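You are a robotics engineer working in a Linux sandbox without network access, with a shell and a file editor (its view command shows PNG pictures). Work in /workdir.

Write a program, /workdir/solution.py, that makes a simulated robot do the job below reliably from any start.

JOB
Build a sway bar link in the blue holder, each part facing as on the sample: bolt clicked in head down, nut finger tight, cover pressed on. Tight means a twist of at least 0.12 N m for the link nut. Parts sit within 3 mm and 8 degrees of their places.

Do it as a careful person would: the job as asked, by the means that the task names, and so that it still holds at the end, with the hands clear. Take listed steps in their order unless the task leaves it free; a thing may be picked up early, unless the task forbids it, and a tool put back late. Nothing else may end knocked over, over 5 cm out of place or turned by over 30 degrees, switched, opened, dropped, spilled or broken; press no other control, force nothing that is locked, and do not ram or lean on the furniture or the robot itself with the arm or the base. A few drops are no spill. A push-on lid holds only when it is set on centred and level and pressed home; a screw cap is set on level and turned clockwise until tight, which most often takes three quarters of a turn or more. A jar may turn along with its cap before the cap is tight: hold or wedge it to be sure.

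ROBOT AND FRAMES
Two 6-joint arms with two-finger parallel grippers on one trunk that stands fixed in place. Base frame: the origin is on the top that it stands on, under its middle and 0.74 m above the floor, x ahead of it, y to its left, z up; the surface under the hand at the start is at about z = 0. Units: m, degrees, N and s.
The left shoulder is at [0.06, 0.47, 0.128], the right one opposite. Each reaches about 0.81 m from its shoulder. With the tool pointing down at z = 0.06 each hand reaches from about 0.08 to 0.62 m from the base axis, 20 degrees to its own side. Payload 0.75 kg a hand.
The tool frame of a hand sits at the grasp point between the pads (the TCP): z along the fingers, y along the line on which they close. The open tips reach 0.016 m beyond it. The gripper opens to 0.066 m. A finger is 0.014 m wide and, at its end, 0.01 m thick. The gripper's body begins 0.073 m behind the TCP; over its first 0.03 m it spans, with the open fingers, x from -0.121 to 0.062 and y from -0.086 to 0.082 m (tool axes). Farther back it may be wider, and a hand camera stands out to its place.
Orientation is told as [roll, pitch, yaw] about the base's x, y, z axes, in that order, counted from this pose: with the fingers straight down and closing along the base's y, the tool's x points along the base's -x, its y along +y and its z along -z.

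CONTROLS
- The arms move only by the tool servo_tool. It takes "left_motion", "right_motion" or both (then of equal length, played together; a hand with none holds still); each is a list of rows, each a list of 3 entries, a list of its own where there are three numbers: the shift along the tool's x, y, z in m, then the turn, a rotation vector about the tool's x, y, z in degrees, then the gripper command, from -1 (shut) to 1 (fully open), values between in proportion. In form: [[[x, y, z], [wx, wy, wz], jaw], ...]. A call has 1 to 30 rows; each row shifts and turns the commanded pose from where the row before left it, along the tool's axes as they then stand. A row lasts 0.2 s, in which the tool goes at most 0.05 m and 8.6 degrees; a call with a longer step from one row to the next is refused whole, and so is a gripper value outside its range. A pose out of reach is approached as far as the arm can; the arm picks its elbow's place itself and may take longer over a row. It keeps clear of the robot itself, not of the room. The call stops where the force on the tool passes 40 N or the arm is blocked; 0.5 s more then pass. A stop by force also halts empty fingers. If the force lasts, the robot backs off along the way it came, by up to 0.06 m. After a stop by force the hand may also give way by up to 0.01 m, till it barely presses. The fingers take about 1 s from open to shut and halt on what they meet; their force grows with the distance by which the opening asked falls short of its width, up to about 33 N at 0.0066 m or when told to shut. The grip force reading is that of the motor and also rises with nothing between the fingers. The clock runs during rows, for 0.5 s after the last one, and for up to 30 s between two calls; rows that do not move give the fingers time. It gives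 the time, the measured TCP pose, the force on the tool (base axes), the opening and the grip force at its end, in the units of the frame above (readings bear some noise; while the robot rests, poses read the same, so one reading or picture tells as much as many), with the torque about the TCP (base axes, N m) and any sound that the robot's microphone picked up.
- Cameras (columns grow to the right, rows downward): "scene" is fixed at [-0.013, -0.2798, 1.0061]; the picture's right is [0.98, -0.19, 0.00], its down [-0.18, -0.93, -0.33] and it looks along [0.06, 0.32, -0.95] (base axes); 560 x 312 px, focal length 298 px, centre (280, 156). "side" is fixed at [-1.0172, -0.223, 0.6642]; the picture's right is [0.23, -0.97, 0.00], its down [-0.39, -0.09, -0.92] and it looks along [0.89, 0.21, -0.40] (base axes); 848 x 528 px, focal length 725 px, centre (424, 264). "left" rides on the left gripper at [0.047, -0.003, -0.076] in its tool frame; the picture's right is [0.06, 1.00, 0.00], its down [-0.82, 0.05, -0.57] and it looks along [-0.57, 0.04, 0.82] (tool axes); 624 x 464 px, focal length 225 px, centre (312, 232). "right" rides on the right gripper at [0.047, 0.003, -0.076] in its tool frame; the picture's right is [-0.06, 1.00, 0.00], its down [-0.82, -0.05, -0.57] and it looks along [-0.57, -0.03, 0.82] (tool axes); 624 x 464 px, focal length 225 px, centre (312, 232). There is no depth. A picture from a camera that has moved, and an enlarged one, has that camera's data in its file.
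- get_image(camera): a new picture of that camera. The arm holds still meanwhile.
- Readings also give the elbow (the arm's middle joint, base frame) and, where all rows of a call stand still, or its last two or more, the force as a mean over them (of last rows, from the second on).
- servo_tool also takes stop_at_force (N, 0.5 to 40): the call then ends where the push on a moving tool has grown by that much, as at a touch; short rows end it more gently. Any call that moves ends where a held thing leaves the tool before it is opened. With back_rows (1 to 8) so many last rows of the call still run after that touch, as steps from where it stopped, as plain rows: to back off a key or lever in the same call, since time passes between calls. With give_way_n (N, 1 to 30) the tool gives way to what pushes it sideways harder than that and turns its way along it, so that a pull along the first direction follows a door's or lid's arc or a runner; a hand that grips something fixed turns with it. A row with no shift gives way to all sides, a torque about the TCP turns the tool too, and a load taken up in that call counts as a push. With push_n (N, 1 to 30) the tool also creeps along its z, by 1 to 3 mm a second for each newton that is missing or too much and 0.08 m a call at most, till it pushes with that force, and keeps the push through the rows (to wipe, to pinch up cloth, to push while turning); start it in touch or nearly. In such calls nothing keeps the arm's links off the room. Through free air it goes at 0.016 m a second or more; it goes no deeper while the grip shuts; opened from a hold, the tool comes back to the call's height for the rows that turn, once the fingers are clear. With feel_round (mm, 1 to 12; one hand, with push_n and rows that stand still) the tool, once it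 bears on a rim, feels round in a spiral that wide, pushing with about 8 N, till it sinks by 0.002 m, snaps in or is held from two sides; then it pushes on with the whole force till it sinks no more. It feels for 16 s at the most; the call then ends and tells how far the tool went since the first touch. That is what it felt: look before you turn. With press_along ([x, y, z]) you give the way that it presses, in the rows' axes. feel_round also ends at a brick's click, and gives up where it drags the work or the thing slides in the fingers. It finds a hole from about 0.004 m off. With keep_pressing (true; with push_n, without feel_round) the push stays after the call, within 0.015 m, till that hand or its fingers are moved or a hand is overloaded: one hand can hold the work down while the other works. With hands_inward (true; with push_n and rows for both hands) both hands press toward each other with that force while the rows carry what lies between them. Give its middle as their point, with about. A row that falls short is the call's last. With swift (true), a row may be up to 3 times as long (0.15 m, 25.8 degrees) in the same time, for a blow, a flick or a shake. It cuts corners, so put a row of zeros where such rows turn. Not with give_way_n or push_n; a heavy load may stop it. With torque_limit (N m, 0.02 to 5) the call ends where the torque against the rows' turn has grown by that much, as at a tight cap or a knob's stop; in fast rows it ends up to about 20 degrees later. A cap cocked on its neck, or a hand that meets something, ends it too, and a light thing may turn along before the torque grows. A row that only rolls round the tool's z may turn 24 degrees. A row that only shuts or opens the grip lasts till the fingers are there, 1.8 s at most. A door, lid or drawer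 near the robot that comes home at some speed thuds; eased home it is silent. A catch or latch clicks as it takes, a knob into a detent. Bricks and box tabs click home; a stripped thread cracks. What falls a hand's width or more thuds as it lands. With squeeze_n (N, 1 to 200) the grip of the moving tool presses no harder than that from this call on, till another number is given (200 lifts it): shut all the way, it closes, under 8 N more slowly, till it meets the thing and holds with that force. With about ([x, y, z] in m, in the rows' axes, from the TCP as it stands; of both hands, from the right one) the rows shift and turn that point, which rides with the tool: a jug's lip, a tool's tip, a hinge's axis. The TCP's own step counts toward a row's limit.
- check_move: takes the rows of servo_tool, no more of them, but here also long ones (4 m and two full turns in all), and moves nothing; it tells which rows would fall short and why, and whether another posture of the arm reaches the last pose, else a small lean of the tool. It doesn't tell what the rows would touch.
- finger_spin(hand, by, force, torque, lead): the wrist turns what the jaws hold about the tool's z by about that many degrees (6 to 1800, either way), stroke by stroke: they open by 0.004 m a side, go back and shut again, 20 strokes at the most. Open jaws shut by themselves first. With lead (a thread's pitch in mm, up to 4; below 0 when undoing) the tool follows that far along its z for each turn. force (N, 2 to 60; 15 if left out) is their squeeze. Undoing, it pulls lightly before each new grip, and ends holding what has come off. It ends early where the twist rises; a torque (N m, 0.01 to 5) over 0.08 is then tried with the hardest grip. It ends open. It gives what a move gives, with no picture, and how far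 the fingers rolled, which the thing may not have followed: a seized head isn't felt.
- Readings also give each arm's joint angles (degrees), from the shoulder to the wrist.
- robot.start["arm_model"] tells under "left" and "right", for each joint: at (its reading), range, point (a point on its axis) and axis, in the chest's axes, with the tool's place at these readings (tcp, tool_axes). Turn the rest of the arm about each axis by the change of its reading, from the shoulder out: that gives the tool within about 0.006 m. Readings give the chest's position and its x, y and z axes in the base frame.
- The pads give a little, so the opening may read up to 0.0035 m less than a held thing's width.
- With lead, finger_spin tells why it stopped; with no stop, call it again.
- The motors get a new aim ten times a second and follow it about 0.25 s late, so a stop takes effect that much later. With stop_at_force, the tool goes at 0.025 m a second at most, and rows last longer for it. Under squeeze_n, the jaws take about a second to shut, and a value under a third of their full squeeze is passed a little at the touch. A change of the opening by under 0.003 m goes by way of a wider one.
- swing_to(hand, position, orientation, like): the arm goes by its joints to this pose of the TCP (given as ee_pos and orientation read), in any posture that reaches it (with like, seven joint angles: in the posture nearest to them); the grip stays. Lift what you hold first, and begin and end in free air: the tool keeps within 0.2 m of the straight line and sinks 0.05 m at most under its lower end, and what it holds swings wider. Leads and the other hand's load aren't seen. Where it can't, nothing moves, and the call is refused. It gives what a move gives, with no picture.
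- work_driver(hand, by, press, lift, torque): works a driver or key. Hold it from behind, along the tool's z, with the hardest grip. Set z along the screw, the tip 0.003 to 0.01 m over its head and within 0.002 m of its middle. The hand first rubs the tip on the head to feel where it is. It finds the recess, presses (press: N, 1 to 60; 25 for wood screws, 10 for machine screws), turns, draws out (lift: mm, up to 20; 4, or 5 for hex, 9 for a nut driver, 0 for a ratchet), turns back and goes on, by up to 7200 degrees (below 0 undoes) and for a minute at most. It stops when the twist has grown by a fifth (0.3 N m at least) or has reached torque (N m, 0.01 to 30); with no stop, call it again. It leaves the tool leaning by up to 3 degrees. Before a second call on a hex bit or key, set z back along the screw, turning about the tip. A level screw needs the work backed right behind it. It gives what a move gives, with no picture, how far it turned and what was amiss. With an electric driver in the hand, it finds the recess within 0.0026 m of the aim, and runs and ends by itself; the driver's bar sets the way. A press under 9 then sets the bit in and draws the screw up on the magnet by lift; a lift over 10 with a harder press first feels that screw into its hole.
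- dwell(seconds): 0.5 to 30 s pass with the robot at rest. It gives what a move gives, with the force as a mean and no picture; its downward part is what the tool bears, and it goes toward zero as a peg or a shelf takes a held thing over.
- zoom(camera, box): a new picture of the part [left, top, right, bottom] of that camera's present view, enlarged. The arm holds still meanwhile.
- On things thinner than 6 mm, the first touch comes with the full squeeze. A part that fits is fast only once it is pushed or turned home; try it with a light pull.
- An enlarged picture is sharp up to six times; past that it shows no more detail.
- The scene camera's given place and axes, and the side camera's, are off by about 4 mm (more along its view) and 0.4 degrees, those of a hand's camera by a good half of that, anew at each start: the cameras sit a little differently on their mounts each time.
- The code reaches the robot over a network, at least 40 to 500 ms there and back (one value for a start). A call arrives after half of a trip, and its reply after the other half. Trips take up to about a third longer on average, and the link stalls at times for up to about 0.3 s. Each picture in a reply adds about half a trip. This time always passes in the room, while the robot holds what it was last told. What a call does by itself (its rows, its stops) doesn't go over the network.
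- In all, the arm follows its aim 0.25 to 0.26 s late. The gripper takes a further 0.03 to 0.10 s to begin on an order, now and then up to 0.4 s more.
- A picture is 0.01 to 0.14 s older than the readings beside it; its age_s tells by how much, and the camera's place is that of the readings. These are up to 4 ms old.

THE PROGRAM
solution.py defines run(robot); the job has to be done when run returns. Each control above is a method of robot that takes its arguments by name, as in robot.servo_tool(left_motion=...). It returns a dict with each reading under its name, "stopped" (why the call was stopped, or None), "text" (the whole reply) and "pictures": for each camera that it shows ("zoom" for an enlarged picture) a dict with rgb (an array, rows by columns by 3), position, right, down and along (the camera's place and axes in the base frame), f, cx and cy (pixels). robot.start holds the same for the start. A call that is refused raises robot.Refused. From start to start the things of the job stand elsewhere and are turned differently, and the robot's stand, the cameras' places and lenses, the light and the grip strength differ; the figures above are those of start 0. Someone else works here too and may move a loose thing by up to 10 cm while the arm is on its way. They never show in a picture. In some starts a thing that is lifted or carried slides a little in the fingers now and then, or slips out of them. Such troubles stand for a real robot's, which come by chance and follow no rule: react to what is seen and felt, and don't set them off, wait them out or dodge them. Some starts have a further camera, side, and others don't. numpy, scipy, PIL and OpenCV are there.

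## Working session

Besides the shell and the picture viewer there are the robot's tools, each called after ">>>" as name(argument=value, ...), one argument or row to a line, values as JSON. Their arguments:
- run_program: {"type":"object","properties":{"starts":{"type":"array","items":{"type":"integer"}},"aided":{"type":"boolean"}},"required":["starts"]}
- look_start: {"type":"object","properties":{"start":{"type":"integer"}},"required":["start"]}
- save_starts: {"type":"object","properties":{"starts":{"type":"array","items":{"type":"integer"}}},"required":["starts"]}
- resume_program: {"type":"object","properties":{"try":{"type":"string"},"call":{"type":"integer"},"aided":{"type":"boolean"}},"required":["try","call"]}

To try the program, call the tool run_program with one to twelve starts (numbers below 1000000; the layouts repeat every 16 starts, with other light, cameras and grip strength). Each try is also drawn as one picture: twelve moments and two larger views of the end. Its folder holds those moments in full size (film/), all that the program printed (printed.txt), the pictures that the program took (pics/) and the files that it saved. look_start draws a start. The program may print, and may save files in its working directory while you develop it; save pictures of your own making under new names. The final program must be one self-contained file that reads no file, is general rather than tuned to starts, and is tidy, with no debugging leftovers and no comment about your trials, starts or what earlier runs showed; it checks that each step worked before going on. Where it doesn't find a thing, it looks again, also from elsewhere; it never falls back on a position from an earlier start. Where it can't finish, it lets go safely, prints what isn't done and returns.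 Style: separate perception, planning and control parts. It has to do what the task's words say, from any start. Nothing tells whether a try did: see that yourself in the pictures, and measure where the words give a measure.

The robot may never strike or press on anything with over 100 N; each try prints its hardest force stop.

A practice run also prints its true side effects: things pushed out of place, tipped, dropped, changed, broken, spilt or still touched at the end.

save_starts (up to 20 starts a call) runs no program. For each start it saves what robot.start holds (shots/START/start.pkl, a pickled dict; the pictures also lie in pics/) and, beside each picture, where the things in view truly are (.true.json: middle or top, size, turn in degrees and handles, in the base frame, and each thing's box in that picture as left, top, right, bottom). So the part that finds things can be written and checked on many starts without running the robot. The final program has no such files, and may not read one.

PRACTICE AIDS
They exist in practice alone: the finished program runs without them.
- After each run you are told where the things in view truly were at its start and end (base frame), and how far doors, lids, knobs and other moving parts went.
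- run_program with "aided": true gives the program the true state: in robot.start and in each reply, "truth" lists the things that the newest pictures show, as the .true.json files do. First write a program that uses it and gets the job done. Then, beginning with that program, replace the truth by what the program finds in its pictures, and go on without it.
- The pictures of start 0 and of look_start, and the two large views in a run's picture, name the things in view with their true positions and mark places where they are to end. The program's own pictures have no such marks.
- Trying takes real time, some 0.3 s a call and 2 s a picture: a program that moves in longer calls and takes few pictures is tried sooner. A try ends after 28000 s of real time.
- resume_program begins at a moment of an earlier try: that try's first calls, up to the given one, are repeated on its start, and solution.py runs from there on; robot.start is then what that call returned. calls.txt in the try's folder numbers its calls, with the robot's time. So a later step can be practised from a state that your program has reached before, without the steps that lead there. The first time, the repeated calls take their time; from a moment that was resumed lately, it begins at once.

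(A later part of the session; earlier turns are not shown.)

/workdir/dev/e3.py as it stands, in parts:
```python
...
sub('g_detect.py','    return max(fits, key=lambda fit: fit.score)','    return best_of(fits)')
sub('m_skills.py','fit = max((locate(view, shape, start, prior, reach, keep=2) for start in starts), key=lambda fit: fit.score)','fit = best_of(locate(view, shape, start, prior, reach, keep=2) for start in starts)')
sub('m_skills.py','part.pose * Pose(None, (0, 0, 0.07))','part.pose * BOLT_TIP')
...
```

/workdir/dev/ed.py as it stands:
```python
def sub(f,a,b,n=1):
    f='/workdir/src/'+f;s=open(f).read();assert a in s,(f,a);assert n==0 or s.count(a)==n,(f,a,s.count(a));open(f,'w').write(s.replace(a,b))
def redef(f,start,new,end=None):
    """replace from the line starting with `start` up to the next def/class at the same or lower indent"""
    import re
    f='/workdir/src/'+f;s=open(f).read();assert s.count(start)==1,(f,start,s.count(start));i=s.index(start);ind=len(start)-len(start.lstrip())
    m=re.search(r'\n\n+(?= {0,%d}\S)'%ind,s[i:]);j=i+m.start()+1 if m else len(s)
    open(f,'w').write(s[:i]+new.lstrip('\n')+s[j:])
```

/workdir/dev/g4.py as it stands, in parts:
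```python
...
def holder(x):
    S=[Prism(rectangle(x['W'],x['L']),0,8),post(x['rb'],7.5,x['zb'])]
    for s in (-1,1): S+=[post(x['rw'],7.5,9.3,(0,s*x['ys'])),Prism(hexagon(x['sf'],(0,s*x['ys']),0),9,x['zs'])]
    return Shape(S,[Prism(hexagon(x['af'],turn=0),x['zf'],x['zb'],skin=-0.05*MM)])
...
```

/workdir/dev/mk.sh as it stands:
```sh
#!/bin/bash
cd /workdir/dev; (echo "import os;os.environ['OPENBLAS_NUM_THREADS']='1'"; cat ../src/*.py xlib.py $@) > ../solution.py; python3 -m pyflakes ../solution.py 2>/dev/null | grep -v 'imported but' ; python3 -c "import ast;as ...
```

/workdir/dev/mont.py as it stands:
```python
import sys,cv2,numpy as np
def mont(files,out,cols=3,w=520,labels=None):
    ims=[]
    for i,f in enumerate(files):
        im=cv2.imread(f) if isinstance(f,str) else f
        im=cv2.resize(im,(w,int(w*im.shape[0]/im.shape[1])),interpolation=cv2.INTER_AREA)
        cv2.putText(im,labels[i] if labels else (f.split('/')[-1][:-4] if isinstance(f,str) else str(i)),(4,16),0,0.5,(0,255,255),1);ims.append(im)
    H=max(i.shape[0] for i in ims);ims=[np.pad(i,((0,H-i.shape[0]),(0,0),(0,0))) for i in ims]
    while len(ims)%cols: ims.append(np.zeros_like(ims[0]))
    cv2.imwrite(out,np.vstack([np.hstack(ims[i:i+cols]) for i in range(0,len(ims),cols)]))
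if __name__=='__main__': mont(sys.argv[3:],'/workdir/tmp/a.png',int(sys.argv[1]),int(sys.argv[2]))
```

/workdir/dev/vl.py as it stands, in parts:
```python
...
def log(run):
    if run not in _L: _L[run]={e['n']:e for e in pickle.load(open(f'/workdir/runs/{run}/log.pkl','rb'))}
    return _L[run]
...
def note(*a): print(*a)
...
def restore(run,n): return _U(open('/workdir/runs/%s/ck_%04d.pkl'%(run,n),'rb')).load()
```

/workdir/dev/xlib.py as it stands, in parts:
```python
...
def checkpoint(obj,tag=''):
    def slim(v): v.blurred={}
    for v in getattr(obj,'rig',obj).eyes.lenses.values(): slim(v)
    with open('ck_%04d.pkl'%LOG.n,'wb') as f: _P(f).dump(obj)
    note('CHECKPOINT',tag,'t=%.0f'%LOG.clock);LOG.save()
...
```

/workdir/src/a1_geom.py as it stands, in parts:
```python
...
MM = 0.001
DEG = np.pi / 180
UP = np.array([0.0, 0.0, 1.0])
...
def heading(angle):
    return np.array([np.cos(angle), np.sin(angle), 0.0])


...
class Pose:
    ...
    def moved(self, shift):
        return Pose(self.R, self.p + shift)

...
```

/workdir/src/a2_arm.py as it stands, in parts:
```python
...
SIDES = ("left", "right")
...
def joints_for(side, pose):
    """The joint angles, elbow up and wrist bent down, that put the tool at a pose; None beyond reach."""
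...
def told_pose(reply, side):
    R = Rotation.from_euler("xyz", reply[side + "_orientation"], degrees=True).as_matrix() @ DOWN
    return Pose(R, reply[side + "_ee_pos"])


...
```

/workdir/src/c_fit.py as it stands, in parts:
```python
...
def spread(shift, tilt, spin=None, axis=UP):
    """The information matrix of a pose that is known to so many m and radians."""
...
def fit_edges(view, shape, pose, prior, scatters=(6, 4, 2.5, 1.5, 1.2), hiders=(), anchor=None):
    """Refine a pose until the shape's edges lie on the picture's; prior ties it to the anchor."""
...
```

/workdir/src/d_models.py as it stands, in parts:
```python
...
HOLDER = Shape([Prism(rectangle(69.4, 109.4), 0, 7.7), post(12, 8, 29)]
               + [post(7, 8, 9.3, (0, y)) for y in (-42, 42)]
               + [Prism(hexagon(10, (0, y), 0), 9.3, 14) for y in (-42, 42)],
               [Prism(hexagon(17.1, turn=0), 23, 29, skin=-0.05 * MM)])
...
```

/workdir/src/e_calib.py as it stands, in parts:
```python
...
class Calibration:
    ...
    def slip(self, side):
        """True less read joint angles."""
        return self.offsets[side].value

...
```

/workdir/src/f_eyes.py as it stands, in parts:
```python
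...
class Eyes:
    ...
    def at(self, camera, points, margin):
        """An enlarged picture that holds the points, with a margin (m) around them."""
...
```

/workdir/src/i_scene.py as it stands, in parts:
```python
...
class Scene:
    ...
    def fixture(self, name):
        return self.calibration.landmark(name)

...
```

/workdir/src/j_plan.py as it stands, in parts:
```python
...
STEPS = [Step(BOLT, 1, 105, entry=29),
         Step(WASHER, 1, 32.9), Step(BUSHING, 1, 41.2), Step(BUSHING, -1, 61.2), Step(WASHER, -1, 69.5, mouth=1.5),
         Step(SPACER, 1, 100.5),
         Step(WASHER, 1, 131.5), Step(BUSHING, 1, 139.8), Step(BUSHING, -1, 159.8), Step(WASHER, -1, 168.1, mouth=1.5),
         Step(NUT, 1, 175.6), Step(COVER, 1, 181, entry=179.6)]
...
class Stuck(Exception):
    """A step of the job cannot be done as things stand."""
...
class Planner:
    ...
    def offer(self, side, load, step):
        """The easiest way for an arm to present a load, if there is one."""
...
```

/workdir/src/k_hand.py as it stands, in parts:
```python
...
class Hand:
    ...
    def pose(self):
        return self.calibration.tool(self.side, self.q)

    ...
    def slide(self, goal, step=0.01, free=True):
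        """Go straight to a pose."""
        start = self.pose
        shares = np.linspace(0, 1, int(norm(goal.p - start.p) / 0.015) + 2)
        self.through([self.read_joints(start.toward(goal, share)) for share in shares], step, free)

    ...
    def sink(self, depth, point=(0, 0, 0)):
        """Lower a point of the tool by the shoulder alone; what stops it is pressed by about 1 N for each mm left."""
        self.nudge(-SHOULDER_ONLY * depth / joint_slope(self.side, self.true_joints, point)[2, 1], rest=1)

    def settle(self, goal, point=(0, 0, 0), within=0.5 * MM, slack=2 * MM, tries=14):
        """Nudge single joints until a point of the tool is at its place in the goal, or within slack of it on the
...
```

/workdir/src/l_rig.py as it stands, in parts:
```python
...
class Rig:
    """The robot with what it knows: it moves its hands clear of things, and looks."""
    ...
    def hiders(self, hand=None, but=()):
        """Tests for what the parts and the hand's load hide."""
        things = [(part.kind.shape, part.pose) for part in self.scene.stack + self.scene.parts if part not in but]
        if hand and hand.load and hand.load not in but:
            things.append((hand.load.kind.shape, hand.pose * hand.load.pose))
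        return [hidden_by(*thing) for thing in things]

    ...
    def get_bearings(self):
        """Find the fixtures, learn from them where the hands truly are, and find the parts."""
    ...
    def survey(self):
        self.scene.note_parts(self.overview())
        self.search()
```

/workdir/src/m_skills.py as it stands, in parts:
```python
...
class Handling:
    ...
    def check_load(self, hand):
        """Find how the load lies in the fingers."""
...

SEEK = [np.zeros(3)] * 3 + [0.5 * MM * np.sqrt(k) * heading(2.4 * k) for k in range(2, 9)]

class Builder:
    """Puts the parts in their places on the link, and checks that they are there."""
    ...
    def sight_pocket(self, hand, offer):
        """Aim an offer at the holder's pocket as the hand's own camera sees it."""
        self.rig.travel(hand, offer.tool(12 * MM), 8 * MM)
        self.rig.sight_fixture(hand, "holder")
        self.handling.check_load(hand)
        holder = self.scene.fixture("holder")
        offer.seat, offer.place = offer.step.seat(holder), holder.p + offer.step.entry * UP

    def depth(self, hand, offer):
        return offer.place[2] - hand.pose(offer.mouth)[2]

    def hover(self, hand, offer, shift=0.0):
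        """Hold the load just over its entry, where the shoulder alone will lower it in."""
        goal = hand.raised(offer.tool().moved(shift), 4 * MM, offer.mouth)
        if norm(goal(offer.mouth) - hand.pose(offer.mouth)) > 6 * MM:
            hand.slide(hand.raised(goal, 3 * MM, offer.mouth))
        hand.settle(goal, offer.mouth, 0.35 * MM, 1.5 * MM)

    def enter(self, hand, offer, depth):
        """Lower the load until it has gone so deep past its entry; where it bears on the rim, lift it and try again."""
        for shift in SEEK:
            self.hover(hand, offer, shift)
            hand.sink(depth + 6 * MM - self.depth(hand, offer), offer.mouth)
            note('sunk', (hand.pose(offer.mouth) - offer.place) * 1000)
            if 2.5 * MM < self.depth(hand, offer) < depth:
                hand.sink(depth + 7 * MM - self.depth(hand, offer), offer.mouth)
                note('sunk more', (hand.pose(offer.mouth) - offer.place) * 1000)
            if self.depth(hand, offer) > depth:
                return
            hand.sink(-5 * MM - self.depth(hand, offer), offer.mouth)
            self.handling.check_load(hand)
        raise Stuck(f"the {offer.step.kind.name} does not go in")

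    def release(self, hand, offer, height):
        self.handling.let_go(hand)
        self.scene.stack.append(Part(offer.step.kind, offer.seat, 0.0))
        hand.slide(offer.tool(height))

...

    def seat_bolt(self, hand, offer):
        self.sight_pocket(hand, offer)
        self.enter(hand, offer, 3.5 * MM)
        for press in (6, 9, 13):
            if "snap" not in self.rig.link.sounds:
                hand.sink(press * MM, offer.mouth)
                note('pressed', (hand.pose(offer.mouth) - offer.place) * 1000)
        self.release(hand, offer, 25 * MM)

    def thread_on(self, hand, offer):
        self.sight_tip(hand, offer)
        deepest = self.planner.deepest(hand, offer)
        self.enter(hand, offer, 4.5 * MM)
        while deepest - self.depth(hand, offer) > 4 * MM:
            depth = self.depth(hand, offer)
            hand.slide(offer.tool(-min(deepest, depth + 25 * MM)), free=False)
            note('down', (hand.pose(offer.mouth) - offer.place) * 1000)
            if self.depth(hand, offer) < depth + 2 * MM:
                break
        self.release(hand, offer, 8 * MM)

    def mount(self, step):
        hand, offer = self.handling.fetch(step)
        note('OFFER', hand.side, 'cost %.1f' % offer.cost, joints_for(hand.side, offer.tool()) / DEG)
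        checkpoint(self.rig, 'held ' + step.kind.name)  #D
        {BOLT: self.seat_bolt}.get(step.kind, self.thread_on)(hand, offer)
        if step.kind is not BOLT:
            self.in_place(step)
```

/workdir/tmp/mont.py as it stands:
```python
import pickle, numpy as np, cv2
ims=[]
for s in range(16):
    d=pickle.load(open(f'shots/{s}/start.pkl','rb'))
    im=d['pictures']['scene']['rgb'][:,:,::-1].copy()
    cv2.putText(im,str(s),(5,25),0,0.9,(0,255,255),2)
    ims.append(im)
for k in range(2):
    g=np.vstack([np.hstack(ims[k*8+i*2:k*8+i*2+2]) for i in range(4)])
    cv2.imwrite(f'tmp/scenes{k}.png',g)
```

```bash
cd /workdir/dev; cat > e4.py <<'EOF'
from ed import *
sub('m_skills.py','SEEK = [np.zeros(3)] * 3 + [0.5 * MM * np.sqrt(k) * heading(2.4 * k) for k in range(2, 9)]','SEEK = [0.35 * MM * np.sqrt(max(k - 2, 0)) * heading(2.4 * k) for k in range(14)]')
redef('m_skills.py','    def enter(self','''
    def enter(self, hand, offer, is_in):
        """Lower the load until it has gone in; where it bears on the rim, lift it and try again."""
        for shift in SEEK:
            self.hover(hand, offer, shift)
            hand.sink(10 * MM - self.depth(hand, offer), offer.mouth)
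            note('sunk', (hand.pose(offer.mouth) - offer.place) * 1000)
            for press in (7, 10, 13):
                if self.depth(hand, offer) > 2 * MM and not is_in():
                    hand.sink(press * MM, offer.mouth)
                    note('pressed', (hand.pose(offer.mouth) - offer.place) * 1000)
            if is_in():
                return
            hand.sink(-4 * MM - self.depth(hand, offer), offer.mouth)
            self.handling.check_load(hand)
        raise Stuck(f"the {offer.step.kind.name} does not go in")
''')
redef('m_skills.py','    def seat_bolt(self','''
    def clicked(self):
        return [sound for sound in self.rig.link.sounds if sound in ("snap", "pop")][-1:] == ["snap"]

    def seat_bolt(self, hand, offer):
        self.sight_pocket(hand, offer)
        self.enter(hand, offer, self.clicked)
        self.release(hand, offer, 25 * MM)
''')
sub('m_skills.py','self.enter(hand, offer, 4.5 * MM)','self.enter(hand, offer, lambda: self.depth(hand, offer) > 4.5 * MM)')
sub('m_skills.py','hand.settle(goal, offer.mouth, 0.35 * MM, 1.5 * MM)','hand.settle(goal, offer.mouth, 0.4 * MM, 1.5 * MM)')
sub('m_skills.py','''holder.p + offer.step.entry * UP

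''','''holder.p + offer.step.entry * UP
        view = self.eyes.at(hand.side, [offer.place], 20 * MM)  #D
        fit = fit_edges(view, HOLDER, holder, spread((1 * MM, 1 * MM, 0.1 * MM), 0.1 * DEG, 0.3 * DEG), hiders=self.rig.hiders(hand))  #D
        note('boss', round(fit.score, 2), fit.count, (fit.pose.p - holder.p) * 1000)

''')
EOF
python3 e4.py; cat > y2.py <<'EOF'
def which(robot,runs):
    """find the run whose checkpoint has the same joint readings"""
    best=[]
    for run,n in runs:
        rig=restore(run,n);best.append((sum(np.abs(rig.hands[s].q-joints_for(s,told_pose(robot.start,s))).sum() for s in SIDES),run,n))
    _,run,n=min(best);return restore(run,n)
def steps(rig,last=10):
    B=Builder(rig)
    for step in STEPS[len(rig.scene.stack):last]:
        for attempt in range(3):
            try: B.mount(step);break
            except Stuck as e:
                note('STUCK',e)
                if any(h.load for h in rig.hands.values()): return
                for h in rig.hands.values():
                    if h.pose.p[2]<0.15: h.slide(h.pose.moved(0.04*UP))
                rig.survey()
        else: return
        checkpoint(rig,'mounted '+step.kind.name)
EOF
cat > y1.py <<'EOF'
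def main(robot):
    rig=Rig(robot);rig.get_bearings();sc=rig.scene
    for p in sc.parts:
        if not p.peg: note(p.kind.name,p.pose.p*1000,p.pose.axis)
    c=rig.calibration
    for s in SIDES: note(c.slip(s)/DEG)
    note({k:sc.fixture(k).p*1000 for k in sc.fixtures})
    checkpoint(rig,'calibrated')
    steps(rig)
EOF
./mk.sh y2.py y1.py
```

```text
(no output)
```

>>> run_program(
  starts=[29,33,35,38],
)

```text
start 29: the program ran to its end; ended at 726 s after 338 calls; force stops 0; side effects: none; picture: runs/023_start29/film.png
truly, at the start (base frame, m): dished washer middle [0.233, 0.13, 0.023], turned -92.0 degrees; red bushing middle [0.256, 0.005, 0.01], turned -126.0 degrees; red bushing middle [0.072, -0.188, 0.029], turned -95.0 degrees; dished washer middle [0.196, -0.263, 0.018], turned -95.0 degrees; black spacer middle [0.14, -0.095, 0.036], turned 139.0 degrees; dished washer middle [0.137, -0.193, 0.023], turned -95.0 degrees; red bushing middle [0.092, -0.344, 0.01], turned -20.0 degrees; red bushing middle [0.298, 0.128, 0.029], turned -92.0 degrees; dished washer middle [0.17, 0.197, 0.018], turned -92.0 degrees; long link bolt middle [0.3, 0.193, 0.091], turned -92.0 degrees; link nut middle [0.067, -0.253, 0.023], turned -95.0 degrees; yellow nut cover middle [0.203, 0.028, 0.009], turned 169.0 degrees; sample link middle [0.34, -0.14, 0.094], turned -90.0 degrees; sample sign middle [0.34, -0.265, 0.023], turned -90.0 degrees; washer fluid jug middle [0.54, -0.52, 0.135], turned -82.0 degrees; bolt board middle [0.234, 0.165, 0.017], turned -92.0 degrees
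truly, at the end (base frame, m): dished washer middle [0.12, -0.051, 0.132], turned -112.0 degrees; red bushing middle [0.12, -0.05, 0.041], turned -137.0 degrees; red bushing middle [0.119, -0.05, 0.061], turned -100.0 degrees; dished washer middle [0.119, -0.05, 0.07], turned -68.0 degrees; black spacer middle [0.12, -0.05, 0.101], turned 143.0 degrees; dished washer middle [0.12, -0.049, 0.032], turned -101.0 degrees; red bushing middle [0.12, -0.05, 0.141], turned -10.0 degrees; red bushing middle [0.12, -0.05, 0.161], turned -133.0 degrees; dished washer middle [0.119, -0.05, 0.17], turned -101.0 degrees; long link bolt middle [0.12, -0.05, 0.104], turned -149.0 degrees; link nut middle [0.067, -0.253, 0.023], turned -95.0 degrees; yellow nut cover middle [0.203, 0.028, 0.009], turned 169.0 degrees; nut board middle [0.134, -0.229, 0.013], turned -95.0 degrees; sample link middle [0.34, -0.14, 0.094], turned -90.0 degrees; sample sign middle [0.34, -0.265, 0.023], turned -90.0 degrees; grease tube middle [0.54, 0.31, 0.075], turned -96.0 degrees

start 33: the program ran to its end; ended at 509 s after 264 calls; force stops 0; side effects: none; picture: runs/023_start33/film.png
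truly, at the start (base frame, m): dished washer middle [0.177, -0.175, 0.023], turned 97.0 degrees; red bushing middle [-0.013, -0.219, 0.01], turned -97.0 degrees; red bushing middle [0.151, 0.164, 0.029], turned 92.0 degrees; dished washer middle [0.018, 0.223, 0.018], turned 92.0 degrees; black spacer middle [0.151, -0.088, 0.028], turned 28.0 degrees; dished washer middle [0.086, 0.161, 0.023], turned 92.0 degrees; red bushing middle [0.008, 0.307, 0.01], turned 73.0 degrees; red bushing middle [0.112, -0.183, 0.029], turned 97.0 degrees; dished washer middle [0.249, -0.231, 0.018], turned 97.0 degrees; long link bolt middle [0.121, -0.248, 0.091], turned 97.0 degrees; link nut middle [0.148, 0.229, 0.023], turned 92.0 degrees; yellow nut cover middle [0.222, 0.051, 0.009], turned 139.0 degrees; bolt board middle [0.181, -0.21, 0.017], turned 97.0 degrees; nut board middle [0.084, 0.196, 0.013], turned 92.0 degrees
truly, at the end (base frame, m): dished washer middle [0.13, 0.003, 0.184], turned 138.0 degrees; red bushing middle [-0.013, -0.219, 0.01], turned -97.0 degrees; red bushing middle [0.151, 0.164, 0.029], turned 92.0 degrees; dished washer middle [0.018, 0.223, 0.018], turned 92.0 degrees; black spacer middle [0.151, -0.088, 0.028], turned 28.0 degrees; dished washer middle [0.086, 0.161, 0.023], turned 92.0 degrees; red bushing middle [0.079, 0.328, 0.01], turned 74.0 degrees; red bushing middle [0.112, -0.184, 0.029], turned 97.0 degrees; dished washer middle [0.249, -0.232, 0.018], turned 97.0 degrees; long link bolt middle [0.13, 0.0, 0.104], turned 91.0 degrees; link nut middle [0.148, 0.229, 0.023], turned 92.0 degrees; yellow nut cover middle [0.222, 0.051, 0.009], turned 139.0 degrees; nut board middle [0.084, 0.196, 0.013], turned 92.0 degrees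; sample sign middle [-0.09, 0.215, 0.023], turned 90.0 degrees; sample link middle [-0.09, 0.09, 0.094], turned 90.0 degrees; bolt board middle [0.181, -0.21, 0.017], turned 97.0 degrees

start 35: the program ran to its end; ended at 570 s after 341 calls; force stops 0; side effects: none; picture: runs/023_start35/film.png
truly, at the start (base frame, m): dished washer middle [0.198, -0.151, 0.023], turned 77.0 degrees; red bushing middle [0.153, -0.316, 0.01], turned -149.0 degrees; red bushing middle [0.251, 0.193, 0.029], turned 97.0 degrees; dished washer middle [0.115, 0.242, 0.018], turned 97.0 degrees; black spacer middle [-0.003, -0.195, 0.028], turned -174.0 degrees; dished washer middle [0.187, 0.185, 0.023], turned 97.0 degrees; red bushing middle [0.297, 0.276, 0.01], turned 24.0 degrees; red bushing middle [0.134, -0.137, 0.029], turned 77.0 degrees; dished washer middle [0.247, -0.228, 0.018], turned 77.0 degrees; long link bolt middle [0.12, -0.2, 0.091], turned 77.0 degrees; link nut middle [0.244, 0.257, 0.023], turned 97.0 degrees; yellow nut cover middle [0.031, 0.301, 0.009], turned -62.0 degrees; bolt board middle [0.19, -0.185, 0.017], turned 77.0 degrees; nut board middle [0.183, 0.22, 0.013], turned 97.0 degrees
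truly, at the end (base frame, m): dished washer middle [0.13, 0.001, 0.132], turned 79.0 degrees; red bushing middle [0.13, 0.0, 0.141], turned -133.0 degrees; red bushing middle [0.13, 0.0, 0.061], turned 63.0 degrees; dished washer middle [0.13, 0.0, 0.07], turned 94.0 degrees; black spacer middle [0.13, 0.0, 0.101], turned 174.0 degrees; dished washer middle [0.131, 0.0, 0.032], turned 78.0 degrees; red bushing middle [0.13, 0.0, 0.041], turned -32.0 degrees; red bushing middle [0.13, 0.001, 0.161], turned 80.0 degrees; dished washer middle [0.129, 0.0, 0.17], turned 111.0 degrees; long link bolt middle [0.13, 0.0, 0.104], turned 91.0 degrees; link nut middle [0.242, 0.259, 0.023], turned 97.0 degrees; yellow nut cover middle [0.031, 0.301, 0.009], turned -62.0 degrees; bolt board middle [0.188, -0.187, 0.017], turned 78.0 degrees; sample link middle [-0.09, 0.09, 0.094], turned 90.0 degrees; nut board middle [0.181, 0.221, 0.013], turned 97.0 degrees; sample sign middle [-0.09, 0.215, 0.023], turned 90.0 degrees

start 38: the program ran to its end; ended at 521 s after 279 calls; force stops 0; side effects: none; picture: runs/023_start38/film.png
truly, at the start (base frame, m): dished washer middle [0.152, 0.252, 0.023], turned -72.0 degrees; red bushing middle [0.092, 0.324, 0.019], turned 157.0 degrees; red bushing middle [0.1, -0.074, 0.029], turned -95.0 degrees; dished washer middle [0.223, -0.151, 0.018], turned -95.0 degrees; black spacer middle [0.133, 0.02, 0.036], turned -49.0 degrees; dished washer middle [0.164, -0.08, 0.023], turned -95.0 degrees; red bushing middle [0.039, -0.249, 0.01], turned -164.0 degrees; red bushing middle [0.214, 0.271, 0.029], turned -72.0 degrees; dished washer middle [0.071, 0.294, 0.018], turned -72.0 degrees; long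 link bolt middle [0.194, 0.333, 0.091], turned -72.0 degrees; link nut middle [0.094, -0.139, 0.023], turned -95.0 degrees; yellow nut cover middle [-0.022, -0.108, 0.009], turned -88.0 degrees; sample link middle [0.34, -0.04, 0.094], turned -90.0 degrees; sample sign middle [0.34, -0.165, 0.023], turned -90.0 degrees; grease tube middle [0.54, 0.41, 0.075], turned -96.0 degrees; nut board middle [0.161, -0.115, 0.013], turned -95.0 degrees
truly, at the end (base frame, m): dished washer middle [0.12, 0.05, 0.033], turned -82.0 degrees; red bushing middle [0.091, 0.324, 0.019], turned 157.0 degrees; red bushing middle [0.1, -0.074, 0.029], turned -95.0 degrees; dished washer middle [0.223, -0.151, 0.018], turned -95.0 degrees; black spacer middle [0.133, 0.02, 0.036], turned -49.0 degrees; dished washer middle [0.164, -0.08, 0.023], turned -95.0 degrees; red bushing middle [0.039, -0.249, 0.01], turned -164.0 degrees; red bushing middle [0.214, 0.272, 0.029], turned -72.0 degrees; dished washer middle [0.07, 0.294, 0.018], turned -72.0 degrees; long link bolt middle [0.12, 0.05, 0.104], turned -90.0 degrees; link nut middle [0.094, -0.139, 0.023], turned -95.0 degrees; yellow nut cover middle [-0.022, -0.108, 0.009], turned -88.0 degrees; sample sign middle [0.34, -0.165, 0.023], turned -90.0 degrees; nut board middle [0.161, -0.115, 0.013], turned -95.0 degrees; sample link middle [0.34, -0.04, 0.094], turned -90.0 degrees; bolt board middle [0.141, 0.285, 0.017], turned -72.0 degrees
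```

```bash
cd /workdir/runs; for s in 29 33 35 38; do echo == $s; grep -e sunk -e pressed -e STUCK -e HEARD -e SEATED -e boss -e 'mounted' -e ' tip ' -e Error -e examined -e UNSETT 023_start$s/notes.txt | cut -c1-150 | tr -s ' '; done
```

```text
== 29
[72] boss 0.4 435 [-0.05 -0.19 -0.06]
[86] UNSETTLED [ 1.36 -3.4 0.58] [-1.09 0.18 0.1 ]
[87] sunk [-0.97 1.73 0.33]
[93] sunk [ 0.77 -1.31 0.45]
[103] sunk [-0.58 0.23 -4.47]
[104] HEARD heard: snap
[104] pressed [-0.29 1.72 -5.54]
[106] CHECKPOINT mounted bolt t=223
[123] tip 0.67 237 [ -1.09 0.48 187.15] ray [ 0.06 0.52 -0.85]
[128] sunk [-0.43 1.4 -9.32]
[135] SEATED washer 0.78 [-0.67 -0.19 1.66] [-0.08 -0.14 57.3 ]
[135] CHECKPOINT mounted washer t=282
[137] examined bushing [257.59 6.33 9.82] [-0.02 0.06 -1. ] -> [255.87 5.96 13.29] [-0. -0. 1.] [(0.66, 0), (0.34, 92), (0.34, 134), (0.3, 1
[149] tip 0.67 232 [ -1.22 0.48 186.66] ray [ 0.05 0.51 -0.86]
[153] sunk [-0.27 1.09 -9.62]
[160] SEATED bushing 0.64 [-0.78 -0.68 1.75] [-0.01 -0.11 57.3 ]
[160] CHECKPOINT mounted bushing t=333
[173] tip 0.69 201 [ -1.3 0.39 186.85] ray [ 0.08 0.53 -0.85]
[177] sunk [ -0.26 1.19 -10.99]
[184] SEATED bushing 0.76 [-0.75 -0.14 2.12] [ -0.01 -0.15 -57.3 ]
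[184] CHECKPOINT mounted bushing t=377
[198] tip 0.71 229 [ -1.31 0.52 186.91] ray [ 0.06 0.51 -0.86]
[201] sunk [-0.34 1.23 -8.92]
[208] SEATED washer 0.76 [-1.17 -0.88 2.61] [ -0.03 0.18 -57.3 ]
[208] CHECKPOINT mounted washer t=424
[210] examined spacer [139.72 -94.05 35.43] [ 0.04 -0.03 1. ] -> [140.4 -93.56 35.92] [-0. 0. 1.] [(0.46, 0), (0.18, 88), (0.17, 1), (0.25, 1),
[222] tip 0.66 222 [ -1.29 0.33 186.77] ray [ 0.06 0.48 -0.88]
[227] sunk [-0.6 1.8 -8.98]
[235] SEATED spacer 0.73 [-0.57 1.5 -0.08] [ 0.01 0.73 57.29]
[235] CHECKPOINT mounted spacer t=478
[250] tip 0.65 251 [ 0.06 0.04 187.63] ray [ 0.12 -0.48 -0.87]
[253] sunk [-0.29 -0.36 -9.53]
[261] SEATED washer 0.78 [-1.04 -1.7 2.38] [-0.03 -0.19 57.3 ]
[261] CHECKPOINT mounted washer t=542
[263] examined bushing [ 93.77 -344.25 9.9 ] [-0.04 0.01 -1. ] -> [ 93.09 -343.61 12.14] [-0. -0. 1.] [(0.66, 0), (0.41, 176), (0.4, 128), (
[276] tip 0.85 164 [ -1.19 0.08 187.13] ray [-0.05 0.01 -1. ]
[279] sunk [-0.43 1.45 -9.66]
[285] SEATED bushing 0.64 [-0.61 -0.7 2.69] [ 0.06 -0.04 57.3 ]
[285] CHECKPOINT mounted bushing t=600
[300] tip 0.68 244 [ 0.25 0.1 187.62] ray [ 0.13 -0.49 -0.86]
[305] sunk [ -0.02 -0.48 -10.02]
[312] SEATED bushing 0.74 [-1.21 -0.6 2.96] [ 0.08 -0.17 -57.3 ]
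[312] CHECKPOINT mounted bushing t=666
[328] tip 0.66 166 [ -0.06 0.14 188.02] ray [ 0.12 -0.5 -0.86]
[331] sunk [ 0.08 -0.58 -7.82]
[338] SEATED washer 0.71 [-1.8 -0.98 3.62] [ 0.08 0.27 -57.3 ]
[338] CHECKPOINT mounted washer t=725
== 33
[66] boss 0.38 513 [ 0.13 0.31 -0.03]
[73] sunk [-0.13 0.48 -0.02]
[81] sunk [ 1.45 0.93 -0.28]
[88] sunk [ 0.46 -1.69 -5.18]
[89] HEARD heard: snap
[89] pressed [ 1.62 -2.24 -6.38]
[91] CHECKPOINT mounted bolt t=173
[104] tip 0.62 187 [ 0.53 1.22 185.97] ray [ 0.15 0.48 -0.87]
[111] sunk [ 0.33 1.26 -3.48]
[112] pressed [ 0.43 1.14 -3.89]
[113] pressed [ 0.42 1.27 -4.56]
[118] SEATED washer 0.12 [ 4.14 -0.81 -0.51] [-0.04 2.04 57.26]
[118] CHECKPOINT mounted washer t=217
[122] examined bushing [ 18.33 306.61 10.08] [-0.02 0.02 1. ] -> [ 23.7 298.58 15.49] [ 0.04 -0.02 1. ] [(0.04, 3), (0.04, 65), (0.04, 7), (0.
[122] STUCK a bushing is not where it was seen
[136] examined bushing [ 89.8 328.03 10.24] [-0.02 0.02 1. ] -> [ 89.86 328.58 11.88] [-0. 0. 1.] [(0.64, 0), (0.64, 0), (0.39, 176), (0.35, 1
[154] UNSETTLED [ 2.67 1.2 -28.88] [-0.6 0.19 -0.52]
[175] UNSETTLED [-154.03 145.08 -480.63] [ 6.38 31.41 47.3 ]
[177] STUCK a bushing is not where it was seen
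[191] examined bushing [ 89.76 328.05 10.19] [-0.01 0.01 1. ] -> [ 89.8 328.46 12.05] [-0. 0. 1.] [(0.64, 0), (0.64, 0), (0.39, 177), (0.36, 1
[209] UNSETTLED [ 4.93 2.72 -24.5 ] [-0.15 -0.07 4.56]
[224] UNSETTLED [ 8.9 -8. -44.4] [-1.14 -1.3 4.31]
[226] STUCK a bushing is not where it was seen
== 35
[64] boss 0.44 336 [-0.15 0.11 -0.06]
[75] sunk [ 0.68 -0.39 0.71]
[83] sunk [0.72 0.09 0.53]
[91] sunk [0.29 0.93 0.82]
[102] sunk [ 1.79 0.42 -4.18]
[103] HEARD heard: snap
[103] pressed [ 1.9 -0.53 -5.21]
[105] CHECKPOINT mounted bolt t=177
[119] tip 0.67 211 [ 0.43 0.47 187.33] ray [ 0.14 -0.5 -0.86]
[123] sunk [ 0.11 -0.96 -9.26]
[130] SEATED washer 0.84 [1.21 1.42 2.26] [-0.26 0.18 57.29]
[130] CHECKPOINT mounted washer t=222
[132] examined bushing [292.28 275.43 10.39] [-0.04 0.01 1. ] -> [291.92 276.13 12.78] [-0. 0. 1.] [(0.75, 0), (0.75, 0), (0.41, 91), (0.38, 17
[145] tip 0.7 246 [ 0.3 0.57 187.07] ray [ 0.11 -0.49 -0.87]
[151] sunk [-0.18 -0.46 -8.51]
[158] SEATED bushing 0.7 [0.62 1.22 2.48] [-0.24 0.29 57.29]
[158] CHECKPOINT mounted bushing t=270
[171] tip 0.7 246 [ 0.13 0.52 187.19] ray [ 0.11 -0.49 -0.86]
[174] sunk [ 0.08 -0.71 -8.49]
[181] SEATED bushing 0.81 [0.27 1. 2.72] [ 0.23 -0.04 -57.3 ]
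[181] CHECKPOINT mounted bushing t=307
[194] tip 0.68 193 [ 0.43 0.54 187.29] ray [ 0.14 -0.49 -0.86]
[198] sunk [ 0.1 -0.96 -8.09]
[205] SEATED washer 0.83 [0.39 0.91 3.45] [ 0.3 -0.19 -57.29]
[205] CHECKPOINT mounted washer t=347
[209] examined spacer [ -6.28 -198.77 27.22] [0. 0.01 1. ] -> [ -5.9 -196.3 26.94] [-0. 0.01 1. ] [(0.64, 1), (0.64, 1), (0.3, 4), (0.
[222] tip 0.57 234 [ 0.59 0.15 188.28] ray [ 0.12 0.45 -0.89]
[231] sunk [ 1.61 0.99 -8.13]
[239] SEATED spacer 0.73 [0.75 1.77 1.06] [ 0.2 0.97 57.29]
[239] CHECKPOINT mounted spacer t=405
[252] tip 0.6 206 [ 0.85 0.18 187.81] ray [ 0.13 0.47 -0.87]
[256] sunk [ 1.14 0.58 -5.92]
[263] SEATED washer 0.72 [ 0.28 -0.79 3.48] [ 0.02 0.04 57.3 ]
[263] CHECKPOINT mounted washer t=446
[265] examined bushing [ 151.01 -319.7 10.33] [-0.01 0.04 1. ] -> [ 151.27 -317.94 11.3 ] [0. 0. 1.] [(0.68, 0), (0.68, 0), (0.39, 179), (0.33
[276] tip 0.64 204 [ 0.81 0.43 188.04] ray [ 0.12 0.47 -0.87]
[281] sunk [ 1.52 0.44 -9.37]
[287] SEATED bushing 0.68 [ 0.44 -1.03 3.97] [-0.05 0.52 57.29]
[287] CHECKPOINT mounted bushing t=490
[298] tip 0.66 189 [ 0.71 0.35 188.06] ray [ 0.12 0.5 -0.86]
[304] sunk [ 1.44 0.68 -2.57]
[305] pressed [ 1.64 0.58 -2.77]
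[306] pressed [ 1.71 0. -9.25]
[311] SEATED bushing 0.71 [ 0.31 -0.37 4.28] [ 0.14 -0.51 -57.29]
[311] CHECKPOINT mounted bushing t=528
[325] tip 0.61 184 [ 0.88 0.2 188.7 ] ray [ 0.12 0.47 -0.88]
[336] sunk [ 0.92 -0.15 -9.93]
[341] SEATED washer 0.72 [-0.5 -1.29 4.71] [ -0.01 0.01 -57.3 ]
[341] CHECKPOINT mounted washer t=570
== 38
[89] boss 0.56 562 [-0.21 -0.43 -0.02]
[93] HEARD heard: snap
[93] sunk [-0.87 0.15 -6.11]
[95] CHECKPOINT mounted bolt t=191
[106] tip 0.6 194 [ -1.89 -0.92 186.73] ray [ 0.05 -0.49 -0.87]
[111] sunk [-0.06 -0.22 -9.2 ]
[118] SEATED washer 0.74 [-0.4 0.82 1.9 ] [-0.51 -0.02 57.29]
[118] CHECKPOINT mounted washer t=236
[120] examined bushing [ 97.02 322.45 18.9 ] [-0.01 -0.01 1. ] -> [ 96.64 322.28 21.75] [-0.01 -0. 1. ] [(0.7, 1), (0.7, 1), (0.45, 178), (0.3
[143] UNSETTLED [ -0.62 -2.78 -22.02] [-0.53 -0.32 0.13]
[145] STUCK a bushing is not where it was seen
[185] examined bushing [ 96.61 322.58 18.96] [-0.01 -0.01 1. ] -> [ 96.54 322.42 21.54] [-0.01 -0. 1. ] [(0.69, 1), (0.69, 1), (0.44, 178), (0
[203] UNSETTLED [ -0.94 -4.61 -23.22] [ 0.28 -0. 0.08]
[218] UNSETTLED [ -84.45 -10.89 -157.99] [-2.94 20.91 15.43]
[220] STUCK a bushing is not where it was seen
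[233] examined bushing [ 96.61 322.56 18.92] [-0.01 -0.01 1. ] -> [ 96.5 322.35 21.75] [-0.01 -0. 1. ] [(0.7, 1), (0.7, 1), (0.45, 178), (0.4
[254] UNSETTLED [ -0.35 -4.45 -21.71] [-1.18 -0.53 0.16]
[256] STUCK a bushing is not where it was seen
```

```bash
cd /workdir/runs; sed -n '/\[101\]/,/\[118\] SEATED/p' 023_start33/notes.txt | cut -c1-190| tr -s ' '; grep -A6 'TAKE bush' 023_start33/notes.txt | head -12| cut -c1-190| tr -s ' '; cd ../dev; cat > /tmp/t.py <<'EOF'
import sys;sys.path.insert(0,'/workdir/dev')
from vl import *
L=log('023_start33')
for n in (139,140): print(n,L[n]['fn'],L[n]['r']['text'][:900])
EOF
OPENBLAS_NUM_THREADS=1 python3 /tmp/t.py; cd ../runs/023_start33; python3 ../../dev/mont.py 4 450 im_0103.png im_0104.png im_0118.png im_0100.png
```

```text
[101] load 0.7 [ 1.03 -0.04 0.24 0.27 0.07 -0.05] [ 2.8 -0.04 10.29] [ -9.94 -0.12 -56.43]
[101] OFFER right cost 0.6 [80.29 16.69 73.4 -0.17 79.91 0.31]
[101] CHECKPOINT held washer t=189
[103] load 0.61 [ 0.05 -0. 0.03 0.17 0.22 -0.03] [ 2.85 -0.04 10.31] [-10.15 0.06 -56.39]
[104] tip 0.62 187 [ 0.53 1.22 185.97] ray [ 0.15 0.48 -0.87]
[106] nudge [ 0.42 -0.27 -3.91] [ 0. 0.45 0. -0.12 0.19 0. ] [-0.11 0.59 0.18 -0.1 0.33 -0.09] [ 0.07 -0.02 -0.29 0.17 -0.11 -0.09]
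[107] nudge [-0.61 1.14 2.27] [ 0. -0.25 0. 0.22 -0.35 0. ] [-0.13 -0.15 -0.27 0.62 -0.51 -0.22] [ 0.07 -0.06 -0.28 0. -0.05 -0.07]
[108] nudge [ 0.11 -1.73 -0.92] [ 0. 0. 0. -0.11 0.48 0. ] [-0.11 -0.02 -0.02 -0.13 0.53 -0.17] [ 0.07 -0.06 -0.28 0.01 -0.07 -0.06]
[109] nudge [-0.96 0.39 -0.84] [ 0. 0. 0. 0.28 -0. 0. ] [ 0.01 -0.01 -0.02 0.1 0.04 -0. ] [ 0.07 -0.06 -0.28 0.08 -0.07 -0.06]
[110] nudge [-0.54 0.39 -1.02] [ 0. 0.13 0. 0.16 -0. 0. ] [-0.14 0.18 -0.04 0.41 0.01 -0.19] [ 0.08 -0.09 -0.28 -0.02 -0.07 -0.04]
[110] settled 5 [-0.27 0.03 0.26] 0.27 [ 0.23 -0.82 -0.38]
[111] sunk [ 0.33 1.26 -3.48]
[112] pressed [ 0.43 1.14 -3.89]
[113] pressed [ 0.42 1.27 -4.56]
[114] down [ 0.96 1.57 -4.91]
[118] SEATED washer 0.12 [ 4.14 -0.81 -0.51] [-0.04 2.04 57.26]
[136] TAKE bushing None left cost 0.9 clearance 7 bite 7.0 axis [-0.06 -0.16 -0.98]
[138] refit bushing 0.62 [-0.02 -0.68 -0.11 0.14 -0.01 -0. ] [ 89.84 327.91 11.78]
[140] refit bushing 0.62 [ 0.09 -0.25 0.04 -0.01 -0.01 -0. ] [ 89.92 327.66 11.82]
[141] nudge [ 3.17 4.4 -32.08] [ 2.41 4.42 4.99 -1.4 -8.86 -0. ] [ 0.11 -0.06 0.15 -0.01 -0.09 0.02] [ 2.72 4.16 5.47 -1.43 -8.75 2.89]
[142] nudge [ 3.06 3.9 -31.47] [ 2.3 4.48 4.84 -1.39 -8.78 0. ] [ 0.12 0.05 0.06 -0.1 -0.03 0.18] [ 3.6 5.93 7.38 -1.95 -12.24 2.88]
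[143] nudge [ 3.15 3.69 -31.06] [ 2.19 4.43 4.78 -1.29 -8.74 0. ] [-0.09 0.08 0.02 0.08 -0.04 -0.12] [ 4.51 7.67 9.29 -2.5 -15.73 2.88]
[144] nudge [ 3.16 3.58 -30.75] [ 2.28 4.34 4.76 -1.37 -8.71 0. ] [ 0. -0.01 0.05 0.01 -0.05 -0.1 ] [ 5.42 9.41 11.17 -3.05 -19.19 2.88]
--
[191] TAKE bushing None left cost 0.7 clearance 7 bite 7.0 axis [ 0.12 -0.13 -0.98]
[193] refit bushing 0.68 [-0.04 -0.66 -0.49 -0.14 0.1 -0. ] [ 89.76 327.8 11.55]
[195] refit bushing 0.67 [-0.06 -0.15 -0.03 -0.03 -0.04 -0. ] [ 89.7 327.66 11.53]
[196] nudge [ 5.65 4.97 -27.38] [ 1.49 3.92 4.22 1.48 -7.39 -4.78] [ 0.23 0.05 0.16 0.03 -0.07 -0.01] [ 1.19 3.16 3.9 1.39 -6.2 -5.44]
139 servo_tool clock: 257.1
left_ee_pos: [0.0836, 0.3347, 0.0724]
left_orientation: [-1.5, -8.1, -110.7]
left_force: [-3.1, 3.9, 10.1]
left_wrist_torque: [0.41, 0.03, -0.08]
left_width: 0.041
left_gripper_force: 0.1
left_joint angles: [70.8, -42.3, 0.0, 155.8, 7.2, 61.3, -43.1]
left_elbow: [0.0053, 0.62, 0.391]
left hand out of reach, approached as far as the arm can: row 9 (row 9: the arm would meet the robot's body; short by 0.005 m and 0.0 degrees)
right_ee_pos: [0.2562, -0.4635, 0.2788]
right_orientation: [2.6, 2.7, 5.9]
right_force: [2.1, 0.7, -0.2]
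right_wrist_torque: [-0.02, 0.01, 0.0]
right_width: 0.066
right_gripper_force: 0.0
right_joint angles: [-0.5, -27.9, 0.0, 107.0, 2.4, 104.0, -5.8]
right_elbow: [-0.0283, -0.469, 0.4215]
left joints allow a turn about the tool's z of: [0.0, -50.0]
chest position: [0.0001, 0.0002, 0.1281]
chest axes: [[1.0, 0.0, 0.0], [0.0, 1.0, 0.0], [0.0, 0.0, 1.0]]
140 zoom 4.99 times; it has an f, cx and cy of its own[ WARN:0@0.082] global loadsave.cpp:275 findDecoder imread_('im_0100.png'): can't open/read file: check file path/integrity
Traceback (most recent call last):
  File "/workdir/runs/023_start33/../../dev/mont.py", line 11, in <module>
    if __name__=='__main__': mont(sys.argv[3:],'/workdir/tmp/a.png',int(sys.argv[1]),int(sys.argv[2]))
                             ~~~~^^^^^^^^^^^^^^^^^^^^^^^^^^^^^^^^^^^^^^^^^^^^^^^^^^^^^^^^^^^^^^^^^^^^^
  File "/workdir/runs/023_start33/../../dev/mont.py", line 6, in mont
    im=cv2.resize(im,(w,int(w*im.shape[0]/im.shape[1])),interpolation=cv2.INTER_AREA)
                              ^^^^^^^^
AttributeError: 'NoneType' object has no attribute 'shape'
```

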